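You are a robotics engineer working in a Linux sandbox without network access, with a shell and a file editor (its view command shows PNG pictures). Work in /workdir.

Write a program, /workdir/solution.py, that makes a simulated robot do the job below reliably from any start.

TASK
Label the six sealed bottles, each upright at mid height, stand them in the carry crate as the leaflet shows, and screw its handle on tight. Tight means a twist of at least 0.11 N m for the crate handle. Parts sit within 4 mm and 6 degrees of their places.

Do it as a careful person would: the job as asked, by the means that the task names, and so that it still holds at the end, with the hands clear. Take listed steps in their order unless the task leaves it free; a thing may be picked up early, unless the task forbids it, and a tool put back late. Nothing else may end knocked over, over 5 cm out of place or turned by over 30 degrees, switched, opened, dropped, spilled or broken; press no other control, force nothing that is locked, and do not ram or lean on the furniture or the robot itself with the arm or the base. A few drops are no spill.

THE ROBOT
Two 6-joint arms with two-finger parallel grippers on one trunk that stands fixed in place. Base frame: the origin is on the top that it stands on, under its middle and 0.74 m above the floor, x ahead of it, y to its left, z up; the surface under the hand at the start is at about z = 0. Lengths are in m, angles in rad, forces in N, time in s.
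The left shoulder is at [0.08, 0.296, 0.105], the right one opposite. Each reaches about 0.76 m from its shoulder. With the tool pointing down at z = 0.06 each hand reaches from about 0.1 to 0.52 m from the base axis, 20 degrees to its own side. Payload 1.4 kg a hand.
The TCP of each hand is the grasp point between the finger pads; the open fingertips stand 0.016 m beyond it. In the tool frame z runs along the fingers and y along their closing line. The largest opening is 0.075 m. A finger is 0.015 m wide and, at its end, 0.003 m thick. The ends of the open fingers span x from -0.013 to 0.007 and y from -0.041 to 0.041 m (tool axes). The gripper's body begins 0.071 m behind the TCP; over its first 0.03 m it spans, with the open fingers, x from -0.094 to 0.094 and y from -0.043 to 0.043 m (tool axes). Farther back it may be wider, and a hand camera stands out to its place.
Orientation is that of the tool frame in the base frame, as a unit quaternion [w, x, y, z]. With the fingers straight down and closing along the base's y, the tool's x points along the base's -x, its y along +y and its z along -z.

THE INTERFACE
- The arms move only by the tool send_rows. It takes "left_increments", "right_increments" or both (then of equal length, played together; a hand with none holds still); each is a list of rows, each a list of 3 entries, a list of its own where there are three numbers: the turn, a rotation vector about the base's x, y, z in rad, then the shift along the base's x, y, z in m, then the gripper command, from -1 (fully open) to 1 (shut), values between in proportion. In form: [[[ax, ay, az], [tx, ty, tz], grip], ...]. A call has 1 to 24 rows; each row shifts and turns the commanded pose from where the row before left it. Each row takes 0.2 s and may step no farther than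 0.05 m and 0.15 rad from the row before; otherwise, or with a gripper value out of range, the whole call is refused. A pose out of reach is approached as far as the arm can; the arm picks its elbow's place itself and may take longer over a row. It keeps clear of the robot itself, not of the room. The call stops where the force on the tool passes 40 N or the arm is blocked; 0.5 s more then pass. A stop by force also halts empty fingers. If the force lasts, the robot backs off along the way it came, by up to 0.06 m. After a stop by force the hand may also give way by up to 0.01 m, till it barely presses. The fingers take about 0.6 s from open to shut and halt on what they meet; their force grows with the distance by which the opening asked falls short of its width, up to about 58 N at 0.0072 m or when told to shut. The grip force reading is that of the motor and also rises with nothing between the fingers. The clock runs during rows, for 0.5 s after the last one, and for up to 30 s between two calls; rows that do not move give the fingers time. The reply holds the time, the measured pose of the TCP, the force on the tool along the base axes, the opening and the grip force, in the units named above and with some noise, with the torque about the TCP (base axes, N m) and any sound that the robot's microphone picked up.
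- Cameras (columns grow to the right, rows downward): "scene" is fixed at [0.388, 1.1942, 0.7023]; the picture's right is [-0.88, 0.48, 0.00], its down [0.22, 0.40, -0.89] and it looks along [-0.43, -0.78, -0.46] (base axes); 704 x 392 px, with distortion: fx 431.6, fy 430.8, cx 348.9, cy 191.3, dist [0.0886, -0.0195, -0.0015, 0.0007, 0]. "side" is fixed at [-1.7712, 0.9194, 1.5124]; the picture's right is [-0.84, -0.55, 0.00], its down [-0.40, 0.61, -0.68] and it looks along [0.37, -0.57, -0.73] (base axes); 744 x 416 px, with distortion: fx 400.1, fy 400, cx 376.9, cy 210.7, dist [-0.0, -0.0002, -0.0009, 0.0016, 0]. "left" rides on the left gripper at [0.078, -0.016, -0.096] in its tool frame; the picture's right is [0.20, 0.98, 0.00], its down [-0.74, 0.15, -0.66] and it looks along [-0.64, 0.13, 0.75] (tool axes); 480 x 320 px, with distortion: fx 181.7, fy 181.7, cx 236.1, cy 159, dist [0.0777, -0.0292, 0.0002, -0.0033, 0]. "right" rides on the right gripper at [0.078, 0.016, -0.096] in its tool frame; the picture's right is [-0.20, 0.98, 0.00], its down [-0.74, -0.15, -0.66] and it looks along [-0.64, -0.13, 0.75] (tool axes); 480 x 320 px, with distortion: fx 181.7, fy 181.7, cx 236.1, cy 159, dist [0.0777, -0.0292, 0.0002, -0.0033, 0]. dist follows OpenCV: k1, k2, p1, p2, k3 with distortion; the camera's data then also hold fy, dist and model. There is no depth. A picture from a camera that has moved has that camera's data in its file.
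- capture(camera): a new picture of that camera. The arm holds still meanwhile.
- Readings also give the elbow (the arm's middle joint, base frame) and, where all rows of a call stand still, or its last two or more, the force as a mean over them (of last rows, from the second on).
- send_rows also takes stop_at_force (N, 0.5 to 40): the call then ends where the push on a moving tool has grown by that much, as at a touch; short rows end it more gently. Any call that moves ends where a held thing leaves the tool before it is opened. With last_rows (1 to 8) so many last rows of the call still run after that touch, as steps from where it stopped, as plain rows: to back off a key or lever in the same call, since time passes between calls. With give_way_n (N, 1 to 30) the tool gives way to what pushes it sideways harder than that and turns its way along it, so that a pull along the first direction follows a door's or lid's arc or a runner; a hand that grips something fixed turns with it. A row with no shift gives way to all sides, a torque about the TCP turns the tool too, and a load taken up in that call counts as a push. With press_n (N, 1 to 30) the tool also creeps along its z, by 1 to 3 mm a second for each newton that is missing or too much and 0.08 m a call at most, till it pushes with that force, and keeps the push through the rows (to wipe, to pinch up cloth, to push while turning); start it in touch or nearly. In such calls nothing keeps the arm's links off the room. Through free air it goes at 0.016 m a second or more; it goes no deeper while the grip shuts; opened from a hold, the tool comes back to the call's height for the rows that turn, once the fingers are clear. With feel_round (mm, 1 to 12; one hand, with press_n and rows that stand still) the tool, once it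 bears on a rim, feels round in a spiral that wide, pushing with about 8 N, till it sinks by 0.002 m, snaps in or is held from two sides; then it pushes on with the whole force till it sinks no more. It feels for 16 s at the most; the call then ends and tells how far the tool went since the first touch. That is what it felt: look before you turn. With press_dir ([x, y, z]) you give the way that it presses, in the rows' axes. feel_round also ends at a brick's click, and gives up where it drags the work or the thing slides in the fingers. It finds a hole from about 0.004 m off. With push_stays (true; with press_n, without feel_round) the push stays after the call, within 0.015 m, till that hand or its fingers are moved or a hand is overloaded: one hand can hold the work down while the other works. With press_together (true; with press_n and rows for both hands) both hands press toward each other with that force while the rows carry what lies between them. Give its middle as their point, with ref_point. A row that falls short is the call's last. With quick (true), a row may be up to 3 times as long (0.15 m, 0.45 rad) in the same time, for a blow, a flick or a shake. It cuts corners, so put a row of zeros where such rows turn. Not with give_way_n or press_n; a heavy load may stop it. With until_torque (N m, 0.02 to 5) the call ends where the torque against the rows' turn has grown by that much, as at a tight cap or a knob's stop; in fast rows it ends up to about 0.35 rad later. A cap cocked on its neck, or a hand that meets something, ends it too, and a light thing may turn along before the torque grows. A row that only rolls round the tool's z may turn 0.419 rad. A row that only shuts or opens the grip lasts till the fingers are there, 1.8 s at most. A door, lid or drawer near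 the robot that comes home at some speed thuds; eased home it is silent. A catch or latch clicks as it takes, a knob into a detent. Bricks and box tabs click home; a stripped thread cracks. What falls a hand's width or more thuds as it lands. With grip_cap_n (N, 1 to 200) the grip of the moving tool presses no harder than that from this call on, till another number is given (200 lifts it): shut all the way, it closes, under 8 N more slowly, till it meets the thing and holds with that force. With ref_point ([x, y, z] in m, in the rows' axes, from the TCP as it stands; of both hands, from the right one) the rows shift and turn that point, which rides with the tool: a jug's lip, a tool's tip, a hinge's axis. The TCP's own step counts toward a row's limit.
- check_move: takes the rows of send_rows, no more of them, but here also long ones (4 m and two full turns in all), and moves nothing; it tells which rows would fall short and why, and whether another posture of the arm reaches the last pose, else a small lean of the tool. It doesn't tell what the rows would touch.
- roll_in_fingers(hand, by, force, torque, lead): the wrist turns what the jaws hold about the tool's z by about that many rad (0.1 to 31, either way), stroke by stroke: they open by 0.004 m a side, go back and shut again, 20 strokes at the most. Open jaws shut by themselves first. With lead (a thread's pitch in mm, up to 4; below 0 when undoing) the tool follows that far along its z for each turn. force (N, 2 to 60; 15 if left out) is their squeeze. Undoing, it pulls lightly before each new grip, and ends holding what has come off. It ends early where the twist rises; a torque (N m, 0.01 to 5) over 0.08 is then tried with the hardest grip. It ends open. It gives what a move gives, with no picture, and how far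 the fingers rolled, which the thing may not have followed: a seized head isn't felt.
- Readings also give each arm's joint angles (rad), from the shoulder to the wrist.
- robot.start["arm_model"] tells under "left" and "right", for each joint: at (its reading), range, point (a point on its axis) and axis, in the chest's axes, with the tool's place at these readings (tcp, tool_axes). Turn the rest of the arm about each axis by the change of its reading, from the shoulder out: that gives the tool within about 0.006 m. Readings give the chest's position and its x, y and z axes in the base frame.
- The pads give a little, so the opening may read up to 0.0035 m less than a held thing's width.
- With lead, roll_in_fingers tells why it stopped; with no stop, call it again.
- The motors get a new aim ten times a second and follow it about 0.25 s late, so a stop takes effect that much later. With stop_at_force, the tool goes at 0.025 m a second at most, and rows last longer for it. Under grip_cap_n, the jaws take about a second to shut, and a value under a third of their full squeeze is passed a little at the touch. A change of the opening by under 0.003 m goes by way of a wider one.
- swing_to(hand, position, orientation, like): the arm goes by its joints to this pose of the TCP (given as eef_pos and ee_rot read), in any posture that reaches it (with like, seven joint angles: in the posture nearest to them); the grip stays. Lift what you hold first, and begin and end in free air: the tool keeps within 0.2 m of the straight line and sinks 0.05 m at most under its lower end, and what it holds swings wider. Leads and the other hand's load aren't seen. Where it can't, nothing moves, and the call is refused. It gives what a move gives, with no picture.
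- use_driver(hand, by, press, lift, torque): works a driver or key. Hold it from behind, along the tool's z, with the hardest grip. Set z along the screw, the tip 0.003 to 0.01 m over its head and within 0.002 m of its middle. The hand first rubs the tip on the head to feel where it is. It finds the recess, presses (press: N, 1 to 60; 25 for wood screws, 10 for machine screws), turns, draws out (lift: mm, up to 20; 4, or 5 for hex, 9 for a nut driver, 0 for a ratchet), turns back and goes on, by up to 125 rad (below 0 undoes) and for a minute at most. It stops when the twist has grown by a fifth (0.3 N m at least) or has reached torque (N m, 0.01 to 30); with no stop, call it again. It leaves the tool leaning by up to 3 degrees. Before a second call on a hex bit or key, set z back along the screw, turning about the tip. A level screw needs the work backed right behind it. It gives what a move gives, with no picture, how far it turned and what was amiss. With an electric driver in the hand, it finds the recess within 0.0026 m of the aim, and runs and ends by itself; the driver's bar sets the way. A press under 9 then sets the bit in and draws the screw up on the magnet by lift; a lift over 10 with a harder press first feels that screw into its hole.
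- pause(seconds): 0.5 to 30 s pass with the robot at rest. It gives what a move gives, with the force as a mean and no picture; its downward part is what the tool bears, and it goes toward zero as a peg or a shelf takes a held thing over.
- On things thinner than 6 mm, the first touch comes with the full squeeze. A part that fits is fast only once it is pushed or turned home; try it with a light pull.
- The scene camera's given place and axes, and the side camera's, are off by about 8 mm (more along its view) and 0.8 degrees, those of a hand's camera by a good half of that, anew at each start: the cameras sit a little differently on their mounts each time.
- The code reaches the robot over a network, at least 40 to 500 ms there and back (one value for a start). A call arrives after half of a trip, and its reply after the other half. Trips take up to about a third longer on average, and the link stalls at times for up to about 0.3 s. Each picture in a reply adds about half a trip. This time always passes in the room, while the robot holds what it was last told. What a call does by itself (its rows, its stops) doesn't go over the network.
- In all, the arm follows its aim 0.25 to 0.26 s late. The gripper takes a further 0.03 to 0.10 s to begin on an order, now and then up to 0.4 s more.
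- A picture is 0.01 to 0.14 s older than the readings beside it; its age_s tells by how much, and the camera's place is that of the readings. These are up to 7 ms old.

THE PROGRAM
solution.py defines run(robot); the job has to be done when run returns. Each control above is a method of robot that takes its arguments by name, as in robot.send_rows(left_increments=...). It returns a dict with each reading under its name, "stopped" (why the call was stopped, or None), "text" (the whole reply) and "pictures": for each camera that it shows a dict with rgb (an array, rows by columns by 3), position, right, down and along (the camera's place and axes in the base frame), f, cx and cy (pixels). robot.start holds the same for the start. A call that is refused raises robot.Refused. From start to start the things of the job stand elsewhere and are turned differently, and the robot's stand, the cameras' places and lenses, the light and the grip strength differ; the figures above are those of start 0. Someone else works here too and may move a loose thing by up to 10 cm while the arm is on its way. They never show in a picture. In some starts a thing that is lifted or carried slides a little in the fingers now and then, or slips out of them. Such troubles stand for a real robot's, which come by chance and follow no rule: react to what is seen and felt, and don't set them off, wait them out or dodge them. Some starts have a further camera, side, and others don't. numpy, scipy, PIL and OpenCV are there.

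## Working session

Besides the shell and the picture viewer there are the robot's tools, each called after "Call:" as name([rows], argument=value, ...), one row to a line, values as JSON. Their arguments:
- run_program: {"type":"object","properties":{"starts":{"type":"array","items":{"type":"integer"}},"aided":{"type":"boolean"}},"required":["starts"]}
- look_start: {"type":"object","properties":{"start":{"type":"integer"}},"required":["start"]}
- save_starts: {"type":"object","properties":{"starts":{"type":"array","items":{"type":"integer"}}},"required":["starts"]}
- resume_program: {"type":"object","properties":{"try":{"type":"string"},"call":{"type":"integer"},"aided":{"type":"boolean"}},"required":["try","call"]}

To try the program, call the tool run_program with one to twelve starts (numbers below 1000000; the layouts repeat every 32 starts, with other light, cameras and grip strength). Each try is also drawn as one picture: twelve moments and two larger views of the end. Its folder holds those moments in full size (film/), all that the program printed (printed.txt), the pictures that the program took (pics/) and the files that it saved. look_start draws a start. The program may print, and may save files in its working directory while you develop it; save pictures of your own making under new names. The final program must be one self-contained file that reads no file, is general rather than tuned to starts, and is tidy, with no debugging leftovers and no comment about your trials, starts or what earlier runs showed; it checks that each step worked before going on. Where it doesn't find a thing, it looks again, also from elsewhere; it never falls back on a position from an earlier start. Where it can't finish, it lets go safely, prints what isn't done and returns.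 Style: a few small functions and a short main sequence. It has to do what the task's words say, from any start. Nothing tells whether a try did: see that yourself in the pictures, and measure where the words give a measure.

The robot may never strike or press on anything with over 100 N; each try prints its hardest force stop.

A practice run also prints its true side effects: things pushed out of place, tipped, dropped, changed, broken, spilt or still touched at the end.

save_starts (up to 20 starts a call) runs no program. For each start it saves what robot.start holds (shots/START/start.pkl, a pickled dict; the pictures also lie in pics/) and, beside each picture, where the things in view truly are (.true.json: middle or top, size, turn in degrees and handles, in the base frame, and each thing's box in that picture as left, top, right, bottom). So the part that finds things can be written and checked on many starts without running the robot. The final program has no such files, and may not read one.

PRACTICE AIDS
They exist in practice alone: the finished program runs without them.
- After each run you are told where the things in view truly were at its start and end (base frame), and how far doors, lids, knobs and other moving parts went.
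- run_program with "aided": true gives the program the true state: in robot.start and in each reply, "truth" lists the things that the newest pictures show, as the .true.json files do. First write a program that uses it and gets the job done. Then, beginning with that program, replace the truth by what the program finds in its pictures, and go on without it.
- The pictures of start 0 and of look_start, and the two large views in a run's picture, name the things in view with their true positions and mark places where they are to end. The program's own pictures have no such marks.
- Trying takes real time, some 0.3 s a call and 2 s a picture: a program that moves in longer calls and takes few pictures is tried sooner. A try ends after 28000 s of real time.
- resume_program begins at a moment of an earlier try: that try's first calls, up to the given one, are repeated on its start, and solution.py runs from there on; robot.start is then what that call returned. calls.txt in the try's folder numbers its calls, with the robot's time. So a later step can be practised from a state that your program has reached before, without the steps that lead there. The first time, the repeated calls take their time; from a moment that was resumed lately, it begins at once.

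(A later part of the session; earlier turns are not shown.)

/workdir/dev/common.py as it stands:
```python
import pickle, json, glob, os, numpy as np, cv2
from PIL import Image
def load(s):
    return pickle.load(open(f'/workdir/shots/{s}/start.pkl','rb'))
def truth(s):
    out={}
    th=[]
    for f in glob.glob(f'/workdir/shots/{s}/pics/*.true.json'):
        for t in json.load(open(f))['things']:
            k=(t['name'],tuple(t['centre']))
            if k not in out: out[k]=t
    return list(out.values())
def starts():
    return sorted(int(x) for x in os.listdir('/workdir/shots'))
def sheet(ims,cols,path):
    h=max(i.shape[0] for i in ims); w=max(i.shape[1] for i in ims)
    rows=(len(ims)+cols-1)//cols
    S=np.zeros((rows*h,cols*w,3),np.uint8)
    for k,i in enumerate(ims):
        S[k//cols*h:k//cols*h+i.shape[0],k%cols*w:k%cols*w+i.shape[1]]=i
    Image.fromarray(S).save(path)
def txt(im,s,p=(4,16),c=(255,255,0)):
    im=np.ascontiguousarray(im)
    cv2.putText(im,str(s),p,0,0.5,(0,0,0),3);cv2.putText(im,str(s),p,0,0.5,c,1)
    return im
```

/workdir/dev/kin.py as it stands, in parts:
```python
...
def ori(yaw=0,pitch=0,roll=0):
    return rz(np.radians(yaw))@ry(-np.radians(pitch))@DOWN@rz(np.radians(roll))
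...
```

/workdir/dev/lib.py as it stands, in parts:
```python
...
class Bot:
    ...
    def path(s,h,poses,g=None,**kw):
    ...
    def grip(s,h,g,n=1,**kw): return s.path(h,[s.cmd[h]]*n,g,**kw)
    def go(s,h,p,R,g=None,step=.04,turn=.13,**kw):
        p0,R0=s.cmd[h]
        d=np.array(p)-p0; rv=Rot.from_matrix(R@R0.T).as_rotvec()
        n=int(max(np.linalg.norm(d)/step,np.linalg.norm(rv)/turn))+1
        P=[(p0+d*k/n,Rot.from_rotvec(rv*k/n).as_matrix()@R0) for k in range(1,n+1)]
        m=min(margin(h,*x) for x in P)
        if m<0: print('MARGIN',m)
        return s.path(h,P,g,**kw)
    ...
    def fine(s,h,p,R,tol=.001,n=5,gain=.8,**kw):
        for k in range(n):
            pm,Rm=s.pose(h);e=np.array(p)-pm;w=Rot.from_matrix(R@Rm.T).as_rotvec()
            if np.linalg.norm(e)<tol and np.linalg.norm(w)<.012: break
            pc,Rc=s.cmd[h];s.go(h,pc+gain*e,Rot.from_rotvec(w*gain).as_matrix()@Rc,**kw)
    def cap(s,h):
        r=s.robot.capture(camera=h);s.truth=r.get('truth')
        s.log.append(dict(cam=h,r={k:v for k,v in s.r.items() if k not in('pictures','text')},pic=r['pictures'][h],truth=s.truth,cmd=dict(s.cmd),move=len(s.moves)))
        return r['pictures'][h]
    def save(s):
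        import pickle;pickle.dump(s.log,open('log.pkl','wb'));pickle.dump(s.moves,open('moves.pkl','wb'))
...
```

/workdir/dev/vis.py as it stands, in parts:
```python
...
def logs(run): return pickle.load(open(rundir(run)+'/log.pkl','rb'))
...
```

```bash
cd /workdir; head -6 runs/020_start0/printed.txt | cut -c1-230; sed -n 44,80p runs/020_start0/calls.txt | tr '\n' ';'; cd dev; python3 - <<'E'
from vis import *
A=logs('020')
ims=[A[k]['pic']['rgb'][::-1,::-1][60:320,130:370] for k in(0,1,3,9)]
sheet([cv2.resize(i,None,fx=2,fy=2,interpolation=cv2.INTER_CUBIC) for i in ims],4,'../tmp/v.png')
E
```

```text
MARGIN -0.4758360110416411
  t47.5 [ 0.3635 -0.0903  0.1771] e [-16.5 129.7 -72.9] [-14.3   6.   -5. ] F [5.1, 2.2, 2.9] M [-0.04, -0.04, -0.02] gap 0.0749 0.1  ['right hand out of reach, approached as far as the arm can: row 1 (row 1: joint 4 at its end (1
   TRUTH [('bottle', [0.203, 0.028, 0.043], 0.0, 90, [0.014, 0.071]), (' label', [0.245, -0.081, 0.042], -173.0, 0, [0.038, 0.046]), ('cradle', [0.203, 0.045, 0.018], -90.0, 0, [0.0, 0.036])]
  t59.6 [ 0.2408 -0.0836  0.0474] e [1.3 0.4 2.1] [ 0.2 -0.7 -0. ] F [-0.4, 1.9, -0.4] M [-0.03, 0.0, 0.02] gap 0.0368 7.4  
   TRUTH [('bottle', [0.203, 0.028, 0.043], 0.0, 90, [0.014, 0.071]), (' label', [0.246, -0.081, 0.043], -173.0, 0, [0.039, 0.047]), ('cradle', [0.203, 0.045, 0.018], -90.0, 0, [0.0, 0.036])]
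  t61.9 [ 0.2422 -0.0856  0.1115] e [ 2.7 -1.6 11.2] [-1.5 -1.5 -0.1] F [-1.8, 3.2, -1.8] M [-0.06, 0.01, 0.02] gap 0.0368 7.6  
44 47.5 s send_rows;45 48.6 s send_rows;46 49.5 s send_rows;47 50.5 s send_rows;48 51.4 s send_rows;49 52.3 s send_rows;50 53.3 s send_rows;51 54.2 s send_rows;52 55.1 s send_rows;53 56.1 s send_rows;54 57.0 s send_rows;55 57.2 s capture;56 59.6 s send_rows;57 59.8 s capture;58 61.9 s send_rows;59 62.1 s capture;60 63.8 s send_rows;61 64.7 s send_rows;62 65.6 s send_rows;63 66.6 s send_rows;64 67.5 s send_rows;65 68.4 s send_rows;66 68.6 s capture;67 69.7 s send_rows;68 69.9 s capture;69 71.0 s send_rows;70 71.2 s capture;71 72.2 s send_rows;72 72.4 s capture;73 73.5 s send_rows;74 73.7 s capture;75 74.7 s send_rows;76 75.0 s capture;77 76.0 s send_rows;78 76.2 s capture;
```

View /workdir/tmp/v.png

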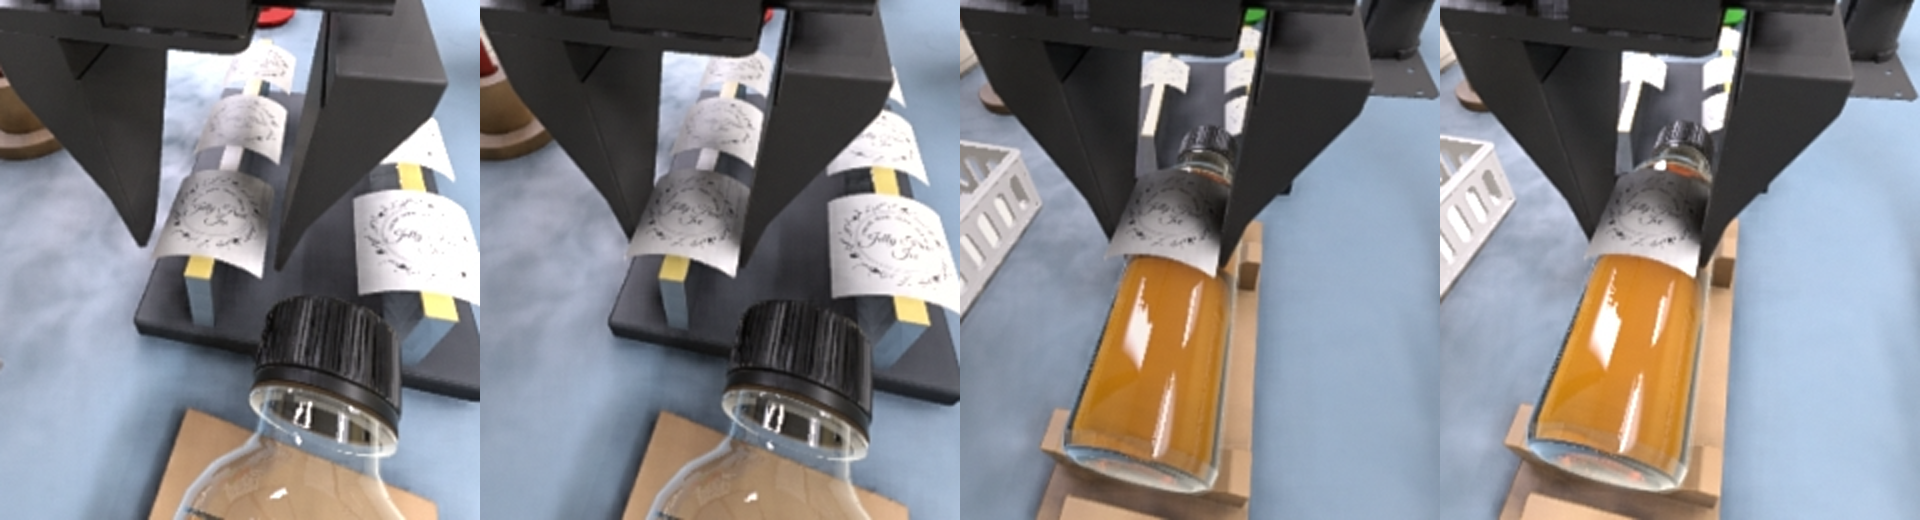

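```bash
cd /workdir; cat > solution.py <<'E'
import sys; sys.path.insert(0,'/workdir/dev')
from lib import *
L='left'
def tr(b,h=L):
    b.cap(h);o=[t for t in b.truth if (t['name']=='sealed bottle' and abs(t['centre'][1]-.03)<.07 and t['centre'][0]>.1) or t['name']=='sticky label' and t['centre'][1]>-.07]
    print('   TRUTH',[(t['name'][-6:],t['centre'],t['yaw'],t['tilt'],t['foot_top_z']) for t in o])
def run(robot):
    b=Bot(robot);b.g[L]=1
    b.grip(L,-.2,2);tr(b)
    b.go(L,b.cmd[L][0]+[0,0,.04],b.cmd[L][1]);tr(b)
    b.grip(L,.6,1,grip_cap_n=200)
    P=np.array([.2,.034,.095]);R=ori(-90,5);b.quiet=True;b.fine(L,P,R);b.quiet=False
    for k in range(7):
        b.go(L,b.cmd[L][0]-[0,0,.004],b.cmd[L][1]);tr(b)
    b.go(L,b.cmd[L][0]+[0,0,.05],b.cmd[L][1]);tr(b)
    b.save()
E
```

```text
(no output)
```

Call:
resume_program(try="020_start0", call=73, aided=true)

```text
start 0: the program ran to its end; ended at 93 s after 26 calls; force stops 0; side effects: none; picture: runs/021_start0/film.png
truly, at the start (base frame, m): carry crate middle [0.377, 0.058, 0.031], turned -92.0 degrees; sealed bottle middle [0.188, 0.19, 0.079], turned -57.0 degrees; sticky label middle [0.18, -0.088, 0.042], turned -173.0 degrees; sealed bottle middle [0.275, 0.202, 0.079], turned 50.0 degrees; sticky label middle [0.186, -0.143, 0.042], turned -173.0 degrees; sealed bottle middle [0.456, 0.264, 0.079], turned 102.0 degrees; sticky label middle [0.193, -0.198, 0.042], turned -173.0 degrees; sealed bottle middle [0.009, 0.148, 0.079], turned 95.0 degrees; sticky label middle [0.245, -0.081, 0.042], turned -173.0 degrees; sealed bottle middle [0.284, 0.363, 0.079], turned 7.0 degrees; sticky label middle [0.252, -0.135, 0.042], turned -173.0 degrees; sealed bottle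 middle [0.46, 0.366, 0.079], turned 98.0 degrees; crate handle middle [0.394, -0.15, 0.088], turned -59.0 degrees; funnel lid middle [0.386, -0.363, 0.013], turned -90.0 degrees; funnel lid middle [0.298, -0.363, 0.013], turned -90.0 degrees; filling funnel middle [0.386, -0.453, 0.041], turned -90.0 degrees
truly, at the end (base frame, m): carry crate middle [0.377, 0.058, 0.031], turned -92.0 degrees; sealed bottle middle [0.203, 0.028, 0.043], turned 0.0 degrees; sticky label middle [0.18, -0.088, 0.042], turned -173.0 degrees; sealed bottle middle [0.275, 0.202, 0.079], turned 50.0 degrees; sticky label middle [0.186, -0.143, 0.042], turned -173.0 degrees; sealed bottle middle [0.456, 0.264, 0.079], turned 102.0 degrees; sticky label middle [0.193, -0.198, 0.042], turned -173.0 degrees; sealed bottle middle [0.009, 0.148, 0.079], turned 95.0 degrees; sticky label middle [0.203, 0.037, 0.064], turned 180.0 degrees; sealed bottle middle [0.284, 0.363, 0.079], turned 7.0 degrees; sticky label middle [0.252, -0.135, 0.042], turned -173.0 degrees; sealed bottle middle [0.46, 0.366, 0.079], turned 98.0 degrees; sticky label middle [0.258, -0.19, 0.042], turned -173.0 degrees; crate handle middle [0.394, -0.15, 0.088], turned -59.0 degrees; bottle cradle middle [0.203, 0.045, 0.018], turned -90.0 degrees; handle stand middle [0.394, -0.15, 0.02], turned -59.0 degrees
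072]), (' label', [0.203, 0.037, 0.064], 180.0, 2, [0.06, 0.068])]
  t76.7 [0.1991 0.0333 0.1015] e [  1.2  -1.1 -16.6] [ 0.2  0.2 -0.2] F [-1.5, 1.9, -2.2] M [-0.07, -0.01, 0.02] gap 0.0449 0.0  
   TRUTH [('bottle', [0.203, 0.028, 0.043], 0.0, 90, [0.013, 0.072]), (' label', [0.203, 0.037, 0.064], 180.0, 2, [0.06, 0.068])]
  t78.2 [0.1987 0.0324 0.1025] e [  0.8  -2.  -15.6] [-0.  -0.  -0.1] F [0.2, -0.3, -1.5] M [-0.01, 0.0, 0.01] gap 0.0146 0.2  
  t83.8 [0.1995 0.0333 0.0927] e [-1.3 -3.1 -6.2] [-0.6 -0.1 -0.1] F [1.9, -2.2, 0.6] M [0.05, 0.05, 0.01] gap 0.0146 0.0  
   TRUTH [('bottle', [0.203, 0.028, 0.043], 0.0, 90, [0.013, 0.072]), (' label', [0.203, 0.037, 0.064], 180.0, 2, [0.06, 0.068])]
  t85.2 [0.2002 0.0331 0.09  ] e [-0.6 -3.3 -4.9] [-0.7 -0.  -0. ] F [-0.1, -0.7, 1.5] M [0.02, 0.0, 0.02] gap 0.0146 0.0  
   TRUTH [('bottle', [0.203, 0.028, 0.043], 0.0, 90, [0.013, 0.072]), (' label', [0.203, 0.037, 0.064], 180.0, 2, [0.06, 0.068])]
  t86.5 [0.2003 0.0331 0.0871] e [-0.5 -3.3 -3.8] [-0.8 -0.1 -0. ] F [-0.1, -2.2, 2.5] M [0.1, 0.05, 0.04] gap 0.0146 0.1  
   TRUTH [('bottle', [0.203, 0.028, 0.043], 0.0, 90, [0.013, 0.072]), (' label', [0.203, 0.037, 0.064], 180.0, 2, [0.06, 0.068])]
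  t87.7 [0.2004 0.033  0.0865] e [-0.4 -3.4 -0.4] [-0.9 -0.  -0. ] F [1.1, -2.2, 6.5] M [0.08, 0.09, 0.02] gap 0.0146 0.1  
   TRUTH [('bottle', [0.203, 0.028, 0.043], 0.0, 90, [0.013, 0.072]), (' label', [0.203, 0.037, 0.064], 180.0, 2, [0.059, 0.069])]
  t89.0 [0.2001 0.0327 0.0861] e [-0.7 -3.7  3.2] [-0.9 -0.  -0. ] F [0.6, -3.5, 10.2] M [0.12, 0.1, -0.01] gap 0.0146 0.0  
   TRUTH [('bottle', [0.203, 0.028, 0.043], 0.0, 90, [0.013, 0.072]), (' label', [0.203, 0.037, 0.064], 180.0, 2, [0.059, 0.069])]
  t90.3 [0.2002 0.0332 0.0855] e [-0.6 -3.2  6.6] [-1.3 -0.3 -0. ] F [0.0, -0.9, 12.6] M [0.14, 0.12, 0.03] gap 0.0146 0.2  
   TRUTH [('bottle', [0.203, 0.028, 0.042], 0.0, 90, [0.013, 0.072]), (' label', [0.203, 0.037, 0.064], 180.0, 3, [0.059, 0.069])]
  t91.5 [0.1999 0.0331 0.0854] e [-0.9 -3.3 10.5] [-1.5 -0.4 -0. ] F [0.6, -2.9, 13.8] M [0.18, 0.13, -0.01] gap 0.0146 0.4  
   TRUTH [('bottle', [0.203, 0.028, 0.042], 0.0, 90, [0.013, 0.072]), (' label', [0.203, 0.037, 0.064], 180.0, 3, [0.059, 0.069])]
  t93.0 [0.1997 0.0347 0.1145] e [ -1.1  -1.7 -10.4] [-1.1 -0.2 -0.1] F [-1.4, 2.4, -2.1] M [-0.05, -0.01, 0.0] gap 0.0146 0.1  
   TRUTH [('bottle', [0.203, 0.028, 0.043], 0.0, 90, [0.013, 0.072]), (' label', [0.203, 0.037, 0.064], 180.0, 2, [0.06, 0.069])]
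```

```bash
cd /workdir; ls; wc -l dev/*.py; cat solution.py
```

```text
dev
pics
runs
shots
solution.py
start0
tmp
   25 dev/common.py
   26 dev/errfit.py
   54 dev/fit009.py
  107 dev/geom.py
   57 dev/kin.py
   17 dev/kin0.py
   63 dev/lib.py
   72 dev/plan.py
   15 dev/view.py
  101 dev/vis.py
  537 total
import sys; sys.path.insert(0,'/workdir/dev')
from lib import *
L='left'
def tr(b,h=L):
    b.cap(h);o=[t for t in b.truth if (t['name']=='sealed bottle' and abs(t['centre'][1]-.03)<.07 and t['centre'][0]>.1) or t['name']=='sticky label' and t['centre'][1]>-.07]
    print('   TRUTH',[(t['name'][-6:],t['centre'],t['yaw'],t['tilt'],t['foot_top_z']) for t in o])
def run(robot):
    b=Bot(robot);b.g[L]=1
    b.grip(L,-.2,2);tr(b)
    b.go(L,b.cmd[L][0]+[0,0,.04],b.cmd[L][1]);tr(b)
    b.grip(L,.6,1,grip_cap_n=200)
    P=np.array([.2,.034,.095]);R=ori(-90,5);b.quiet=True;b.fine(L,P,R);b.quiet=False
    for k in range(7):
        b.go(L,b.cmd[L][0]-[0,0,.004],b.cmd[L][1]);tr(b)
    b.go(L,b.cmd[L][0]+[0,0,.05],b.cmd[L][1]);tr(b)
    b.save()
```

```bash
cd /workdir; cat dev/kin.py dev/lib.py dev/plan.py dev/common.py
```

```text
import numpy as np
from scipy.spatial.transform import Rotation as Rot
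np.set_printoptions(precision=4,suppress=True,linewidth=170)
LO=np.array([-2.583,-1.536,0.035,-1.536,0.035,-2.059]);HI=np.array([3.019,2.059,3.054,1.536,3.107,2.059])
def rx(a): c,s=np.cos(a),np.sin(a);return np.array([[1,0,0],[0,c,-s],[0,s,c]])
def ry(a): c,s=np.cos(a),np.sin(a);return np.array([[c,0,s],[0,1,0],[-s,0,c]])
def rz(a): c,s=np.cos(a),np.sin(a);return np.array([[c,-s,0],[s,c,0],[0,0,1]])
SG={'left':1,'right':-1}
def R0(h): s=SG[h];return np.array([[1,0,0],[0,0,-s],[0,s,0.]])
def fk(h,q,pts=False):
    s=SG[h]
    R=rz(-s*q[0]);p=np.array([.06,.3*s,.105])+R@[.02,0,0];P=[p]
    R=R@ry(q[1]);p=p+R@[0,0,.264];P.append(p)
    R=R@ry(q[2]);p=p+R@[-.06,0,.245];P.append(p)
    R=R@ry(q[3]);p=p+R@[0,0,.074];P.append(p)
    R=R@rx(-s*q[4])@ry(q[5])@R0(h);p=p+R@[.044,0,.1663]
    return (p,R,P) if pts else (p,R)
def ik(h,p,R):
    s=SG[h]
    W=np.asarray(p)-R@[.044,0,.1663]-[.06,.3*s,.105]
    az=np.arctan2(W[1],W[0])
    M=rz(-az)@R@R0(h).T
    q5=np.arccos(np.clip(M[1,1],-1,1))
    a=np.arctan2(-s*M[0,1],-s*M[2,1])
    q6=np.arctan2(-s*M[1,0],s*M[1,2])
    x=np.hypot(W[0],W[1])-.02-.074*np.sin(a);z=W[2]-.074*np.cos(a)
    L1,L2=.264,np.hypot(.06,.245)
    c=(x*x+z*z-L1*L1-L2*L2)/(2*L1*L2)
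    if abs(c)>1: return None
    e=np.arccos(c)
    q2=np.arctan2(x,z)-np.arctan2(L2*np.sin(e),L1+L2*c)
    q3=e+np.arctan2(.06,.245)
    q4=(a-q2-q3+np.pi)%(2*np.pi)-np.pi
    return np.array([-s*az,q2,q3,q4,q5,q6])
def margin(h,p,R):
    q=ik(h,p,R)
    return -9 if q is None else min(np.min(q-LO),np.min(HI-q),q[2]-.35)
DOWN=np.diag([-1.,1,-1])
def ori(yaw=0,pitch=0,roll=0):
    return rz(np.radians(yaw))@ry(-np.radians(pitch))@DOWN@rz(np.radians(roll))
if __name__=='__main__':
    from common import *
    for s in [0,1,9]:
        st=load(s)
        for h in SG:
            q=np.delete(st[h+'_joint angles'],2);p,R=fk(h,q)
            print(p,st[h+'_eef_pos'],q,ik(h,p,R))
    print('max z for pitch (rows) vs radius from the arm base (cols)')
    rs=np.arange(.1,.72,.05);print('   ',rs)
    for pit in [-30,-20,-10,0,10,20,30,45,60,75,90]:
        o=[]
        for r in rs:
            zs=[z for z in np.arange(0,.5,.005) if margin('left',[.06+r,.3,z],ori(0,pit))>0.03]
            o.append('%.2f-%.2f'%(min(zs),max(zs)) if zs else '    -    ')
        print('%3d'%pit,' '.join(o))
def az(h,p): return np.degrees(np.arctan2(p[1]-.3*SG[h],p[0]-.06))
def rad(h,p,pitch=0,roll=0,dyaw=0): return np.array(p,float),ori(az(h,p)+dyaw,pitch,roll)
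from kin import *
import time
def quat2R(q):
    w,x,y,z=q
    return Rot.from_quat([x,y,z,w]).as_matrix()
class Bot:
    def __init__(s,robot):
        s.robot=robot;s.r=dict(robot.start);s.g={h:(-1 if s.r[h+'_finger_gap']>.07 else 1 if s.r[h+'_gripper_force']>2 else 1-2*s.r[h+'_finger_gap']/.075) for h in SG}
        s.cmd={h:s.pose(h) for h in SG};s.log=[];s.moves=[];s.quiet=False
    def pose(s,h): return np.array(s.r[h+'_eef_pos']),quat2R(s.r[h+'_ee_rot'])
    def q(s,h): return np.delete(s.r[h+'_joint angles'],2)
    def upd(s,r,h):
        s.r.update(r)
        extra=[l for l in r['text'].split('\n') if not l.startswith(('left_','right_','chest','clock','left joints','right joints'))]
        p,R=s.pose(h);pc,Rc=s.cmd[h]
        s.moves.append((h,ik(h,pc,Rc),s.q(h),r['stopped']))
        if not s.quiet or extra or r['stopped']: print('  t%.1f'%r['clock'],p,'e',((p-pc)*1000).round(1),np.degrees(Rot.from_matrix(R@Rc.T).as_rotvec()).round(1),'F',r[h+'_ft_force'],'M',r[h+'_moment'],'gap',r[h+'_finger_gap'],r[h+'_gripper_force'],r['stopped'] or '',extra or '')
    def path(s,h,poses,g=None,**kw):
        if g is not None: s.g[h]=g
        for k in range(0,len(poses),24):
            p0,R0=s.cmd[h];rows=[]
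            for p,R in poses[k:k+24]:
                rows.append([Rot.from_matrix(R@R0.T).as_rotvec().tolist(),(np.array(p)-p0).tolist(),s.g[h]]);p0,R0=np.array(p),R
            r=s.robot.send_rows(**{h+'_increments':rows},**kw);s.cmd[h]=(p0,R0);s.upd(r,h)
            if r['stopped']: s.cmd[h]=s.pose(h);break
        return r
    def grip(s,h,g,n=1,**kw): return s.path(h,[s.cmd[h]]*n,g,**kw)
    def go(s,h,p,R,g=None,step=.04,turn=.13,**kw):
        p0,R0=s.cmd[h]
        d=np.array(p)-p0; rv=Rot.from_matrix(R@R0.T).as_rotvec()
        n=int(max(np.linalg.norm(d)/step,np.linalg.norm(rv)/turn))+1
        P=[(p0+d*k/n,Rot.from_rotvec(rv*k/n).as_matrix()@R0) for k in range(1,n+1)]
        m=min(margin(h,*x) for x in P)
        if m<0: print('MARGIN',m)
        return s.path(h,P,g,**kw)
    def goj(s,h,p,R,g=None,**kw):
        q0=ik(h,*s.cmd[h]);q1=ik(h,p,R)
        if margin(h,p,R)<0: print('MARGIN',margin(h,p,R))
        for n in range(1,100):
            P=[fk(h,q0+(q1-q0)*k/n) for k in range(n+1)]
            if all(np.linalg.norm(a[0]-b[0])<.045 and Rot.from_matrix(a[1]@b[1].T).magnitude()<.14 for a,b in zip(P,P[1:])): break
        return s.path(h,P[1:],g,**kw)
    def fine(s,h,p,R,tol=.001,n=5,gain=.8,**kw):
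        for k in range(n):
            pm,Rm=s.pose(h);e=np.array(p)-pm;w=Rot.from_matrix(R@Rm.T).as_rotvec()
            if np.linalg.norm(e)<tol and np.linalg.norm(w)<.012: break
            pc,Rc=s.cmd[h];s.go(h,pc+gain*e,Rot.from_rotvec(w*gain).as_matrix()@Rc,**kw)
    def cap(s,h):
        r=s.robot.capture(camera=h);s.truth=r.get('truth')
        s.log.append(dict(cam=h,r={k:v for k,v in s.r.items() if k not in('pictures','text')},pic=r['pictures'][h],truth=s.truth,cmd=dict(s.cmd),move=len(s.moves)))
        return r['pictures'][h]
    def save(s):
        import pickle;pickle.dump(s.log,open('log.pkl','wb'));pickle.dump(s.moves,open('moves.pkl','wb'))
from plan import *
def travel(b,h,p,R,obs,load=None,g=None,gap=None,**kw):
    q0=ik(h,*b.cmd[h]);q1=ik(h,p,R);gap=gap or b.r[h+'_finger_gap']
    W=route(h,q0,q1,gap,obs,load);P=[]
    for a,c in zip(W,W[1:]):
        for n in range(1,100):
            Q=[fk(h,q) for q in np.linspace(a,c,n+1)]
            if all(np.linalg.norm(u[0]-v[0])<.04 and Rot.from_matrix(u[1]@v[1].T).magnitude()<.13 for u,v in zip(Q,Q[1:])): break
        P+=Q[1:]
    return b.path(h,P,g,**kw)
from kin import *
def axis_rot(a,i):
    c,s=np.cos(a),np.sin(a);R=np.zeros(np.shape(a)+(3,3));j,k=(i+1)%3,(i+2)%3
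    R[...,i,i]=1;R[...,j,j]=R[...,k,k]=c;R[...,k,j]=s;R[...,j,k]=-s;return R
def frames(h,Q):
    s=SG[h];Q=np.asarray(Q,float)
    R=axis_rot(-s*Q[...,0],2);p=np.array([.06,.3*s,.105])+R@[.02,0,0];out=[]
    for k,l in((1,[0,0,.264]),(2,[-.06,0,.245]),(3,[0,0,.074])):
        R=R@axis_rot(Q[...,k],1);out.append((p,R));p=p+R@l
    R=R@axis_rot(-s*Q[...,4],0)@axis_rot(Q[...,5],1)@R0(h)
    return out+[(p+R@[.044,0,.1663],R)]
LINKS=[np.array([[0,0,z,.042] for z in(.06,.12,.18,.25)]),np.array([[0,0,0,.045]]+[[-.06,0,z,.034] for z in(.02,.07,.12,.17,.22)]),np.array([[0,0,0,.04],[-.055,0,.074,.04],[0,0,.074,.037]])]
def hand(h,gap):
    S=[[-.044,0,z,.033] for z in(-.1,-.135)]+[[x,y,-.078,.017] for x in(-.08,-.055,-.03,-.005) for y in(-.032,0,.032)]
    S+=[[.086,-.017*SG[h],-.104,.018]]+[[x,-.012*SG[h],-.115,.011] for x in(0,.02,.04,.06)]
    for s in(1,-1):
        for x,z,r in[(.004,.014,.002),(-.006,.012,.002),(.003,.004,.003),(-.011,.002,.003),(.002,-.009,.004),(-.019,-.009,.004),(0,-.024,.007),(-.03,-.024,.006),(-.002,-.04,.01),(-.025,-.04,.01),(-.048,-.042,.008),(-.004,-.056,.013),(-.035,-.058,.013),(-.075,-.06,.012)]:
            S.append([x,s*(gap/2+r),z,r])
    return np.array(S)
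def spheres(h,Q,gap,load=None):
    T=hand(h,gap) if load is None else np.vstack([hand(h,gap),load])
    P=[p[...,None,:]+L[:,:3]@np.swapaxes(R,-1,-2) for (p,R),L in zip(frames(h,Q),LINKS+[T])]
    return np.concatenate(P,-2),np.concatenate([L[:,3] for L in LINKS+[T]])
NARM=sum(len(L) for L in LINKS)
def cyl(x,y,r,top): return ('c',np.array([x,y]),r,top)
def box(x,y,yaw,a,b,top): return ('b',np.array([x,y]),rz(yaw)[:2,:2],np.array([a,b]),top)
def bottle_obs(x,y): return [cyl(x,y,.025,.128),cyl(x,y,.017,.158)]
def dist(P,obs):
    d=P[...,2].copy()
    for o in obs:
        v=P[...,:2]-o[1]
        if o[0]=='c': a=np.hypot(v[...,0],v[...,1])-o[2]
        else:
            w=abs(v@o[2])-o[3];a=np.hypot(np.maximum(w[...,0],0),np.maximum(w[...,1],0))+np.minimum(w.max(-1),0)
        b=P[...,2]-o[-1];d=np.minimum(d,np.hypot(np.maximum(a,0),np.maximum(b,0))+np.minimum(np.maximum(a,b),0))
    return d
def clearance(h,Q,gap,obs,load=None):
    P,r=spheres(h,Q,gap,load);d=(dist(P,obs)-r).min(-1)
    T=P[...,NARM:,:];own=dist(T,[cyl(.06,.3*SG[h],.055,.15)])-r[NARM:]
    up=np.linalg.norm(T[...,None,:]-P[...,None,:4,:],axis=-1)-r[NARM:,None]-.036
    return np.minimum(d,np.minimum(own.min(-1),up.min((-1,-2))))
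def line(a,b,step=.03): return np.linspace(a,b,int(abs(b-a).max()/step)+2)
def route(h,q0,q1,gap,obs,load=None,want=.02,seed=0):
    rng=np.random.default_rng(seed);c0,c1=clearance(h,np.array([q0,q1]),gap,obs,load)
    def free(a,b):
        Q=line(a,b);need=np.minimum(want,np.minimum(c0-.001+.04*abs(Q-q0).max(1),c1-.001+.04*abs(Q-q1).max(1)))
        return (clearance(h,Q,gap,obs,load)>=need).all()
    if free(q0,q1): return [q0,q1]
    trees=[[(q0,None)],[(q1,None)]]
    for it in range(1500):
        T,U=trees[it%2],trees[1-it%2]
        base=T[rng.integers(len(T))][0] if it%3 else q0+(q1-q0)*rng.random()
        q=np.clip(base+rng.normal(size=6)*[.15,.25,.25,.3,.25,.25]+[0,-.1,-.1,-.1,0,0],LO+.05,HI-.05)
        i=min(range(len(T)),key=lambda k:abs(T[k][0]-q).sum())
        if not free(T[i][0],q): continue
        T.append((q,i));j=min(range(len(U)),key=lambda k:abs(U[k][0]-q).sum())
        if free(q,U[j][0]):
            def back(T,k): return [] if k is None else back(T,T[k][1])+[T[k][0]]
            W=back(T,len(T)-1)+back(U,j)[::-1];W=W if it%2==0 else W[::-1];out=[W[0]];k=0
            while k<len(W)-1:
                k=next(m for m in range(len(W)-1,k,-1) if m==k+1 or free(W[k],W[m]));out.append(W[k])
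            return out
def truth_obs(T,skip=()):
    O=[cyl(0,0,.055,.9)]
    for t in T:
        x,y,z=t['centre'];n=t['name'];yaw=np.radians(t['yaw'])
        if any(np.hypot(x-a,y-b)<.02 for a,b in skip): continue
        if n=='sealed bottle' and t['tilt']<10: O+=bottle_obs(x,y)
        elif n=='crate handle': O+=[cyl(x,y,.03,t['foot_top_z'][1])]
        else: O.append(box(x,y,yaw,t['size'][0]/2,t['size'][1]/2,t['foot_top_z'][1]))
        if n=='carry crate': O+=[box(x+.16+k*.04,y,0,.03,.2,.05+k*.05) for k in range(5)]
    return O
import pickle, json, glob, os, numpy as np, cv2
from PIL import Image
def load(s):
    return pickle.load(open(f'/workdir/shots/{s}/start.pkl','rb'))
def truth(s):
    out={}
    th=[]
    for f in glob.glob(f'/workdir/shots/{s}/pics/*.true.json'):
        for t in json.load(open(f))['things']:
            k=(t['name'],tuple(t['centre']))
            if k not in out: out[k]=t
    return list(out.values())
def starts():
    return sorted(int(x) for x in os.listdir('/workdir/shots'))
def sheet(ims,cols,path):
    h=max(i.shape[0] for i in ims); w=max(i.shape[1] for i in ims)
    rows=(len(ims)+cols-1)//cols
    S=np.zeros((rows*h,cols*w,3),np.uint8)
    for k,i in enumerate(ims):
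        S[k//cols*h:k//cols*h+i.shape[0],k%cols*w:k%cols*w+i.shape[1]]=i
    Image.fromarray(S).save(path)
def txt(im,s,p=(4,16),c=(255,255,0)):
    im=np.ascontiguousarray(im)
    cv2.putText(im,str(s),p,0,0.5,(0,0,0),3);cv2.putText(im,str(s),p,0,0.5,c,1)
    return im
```

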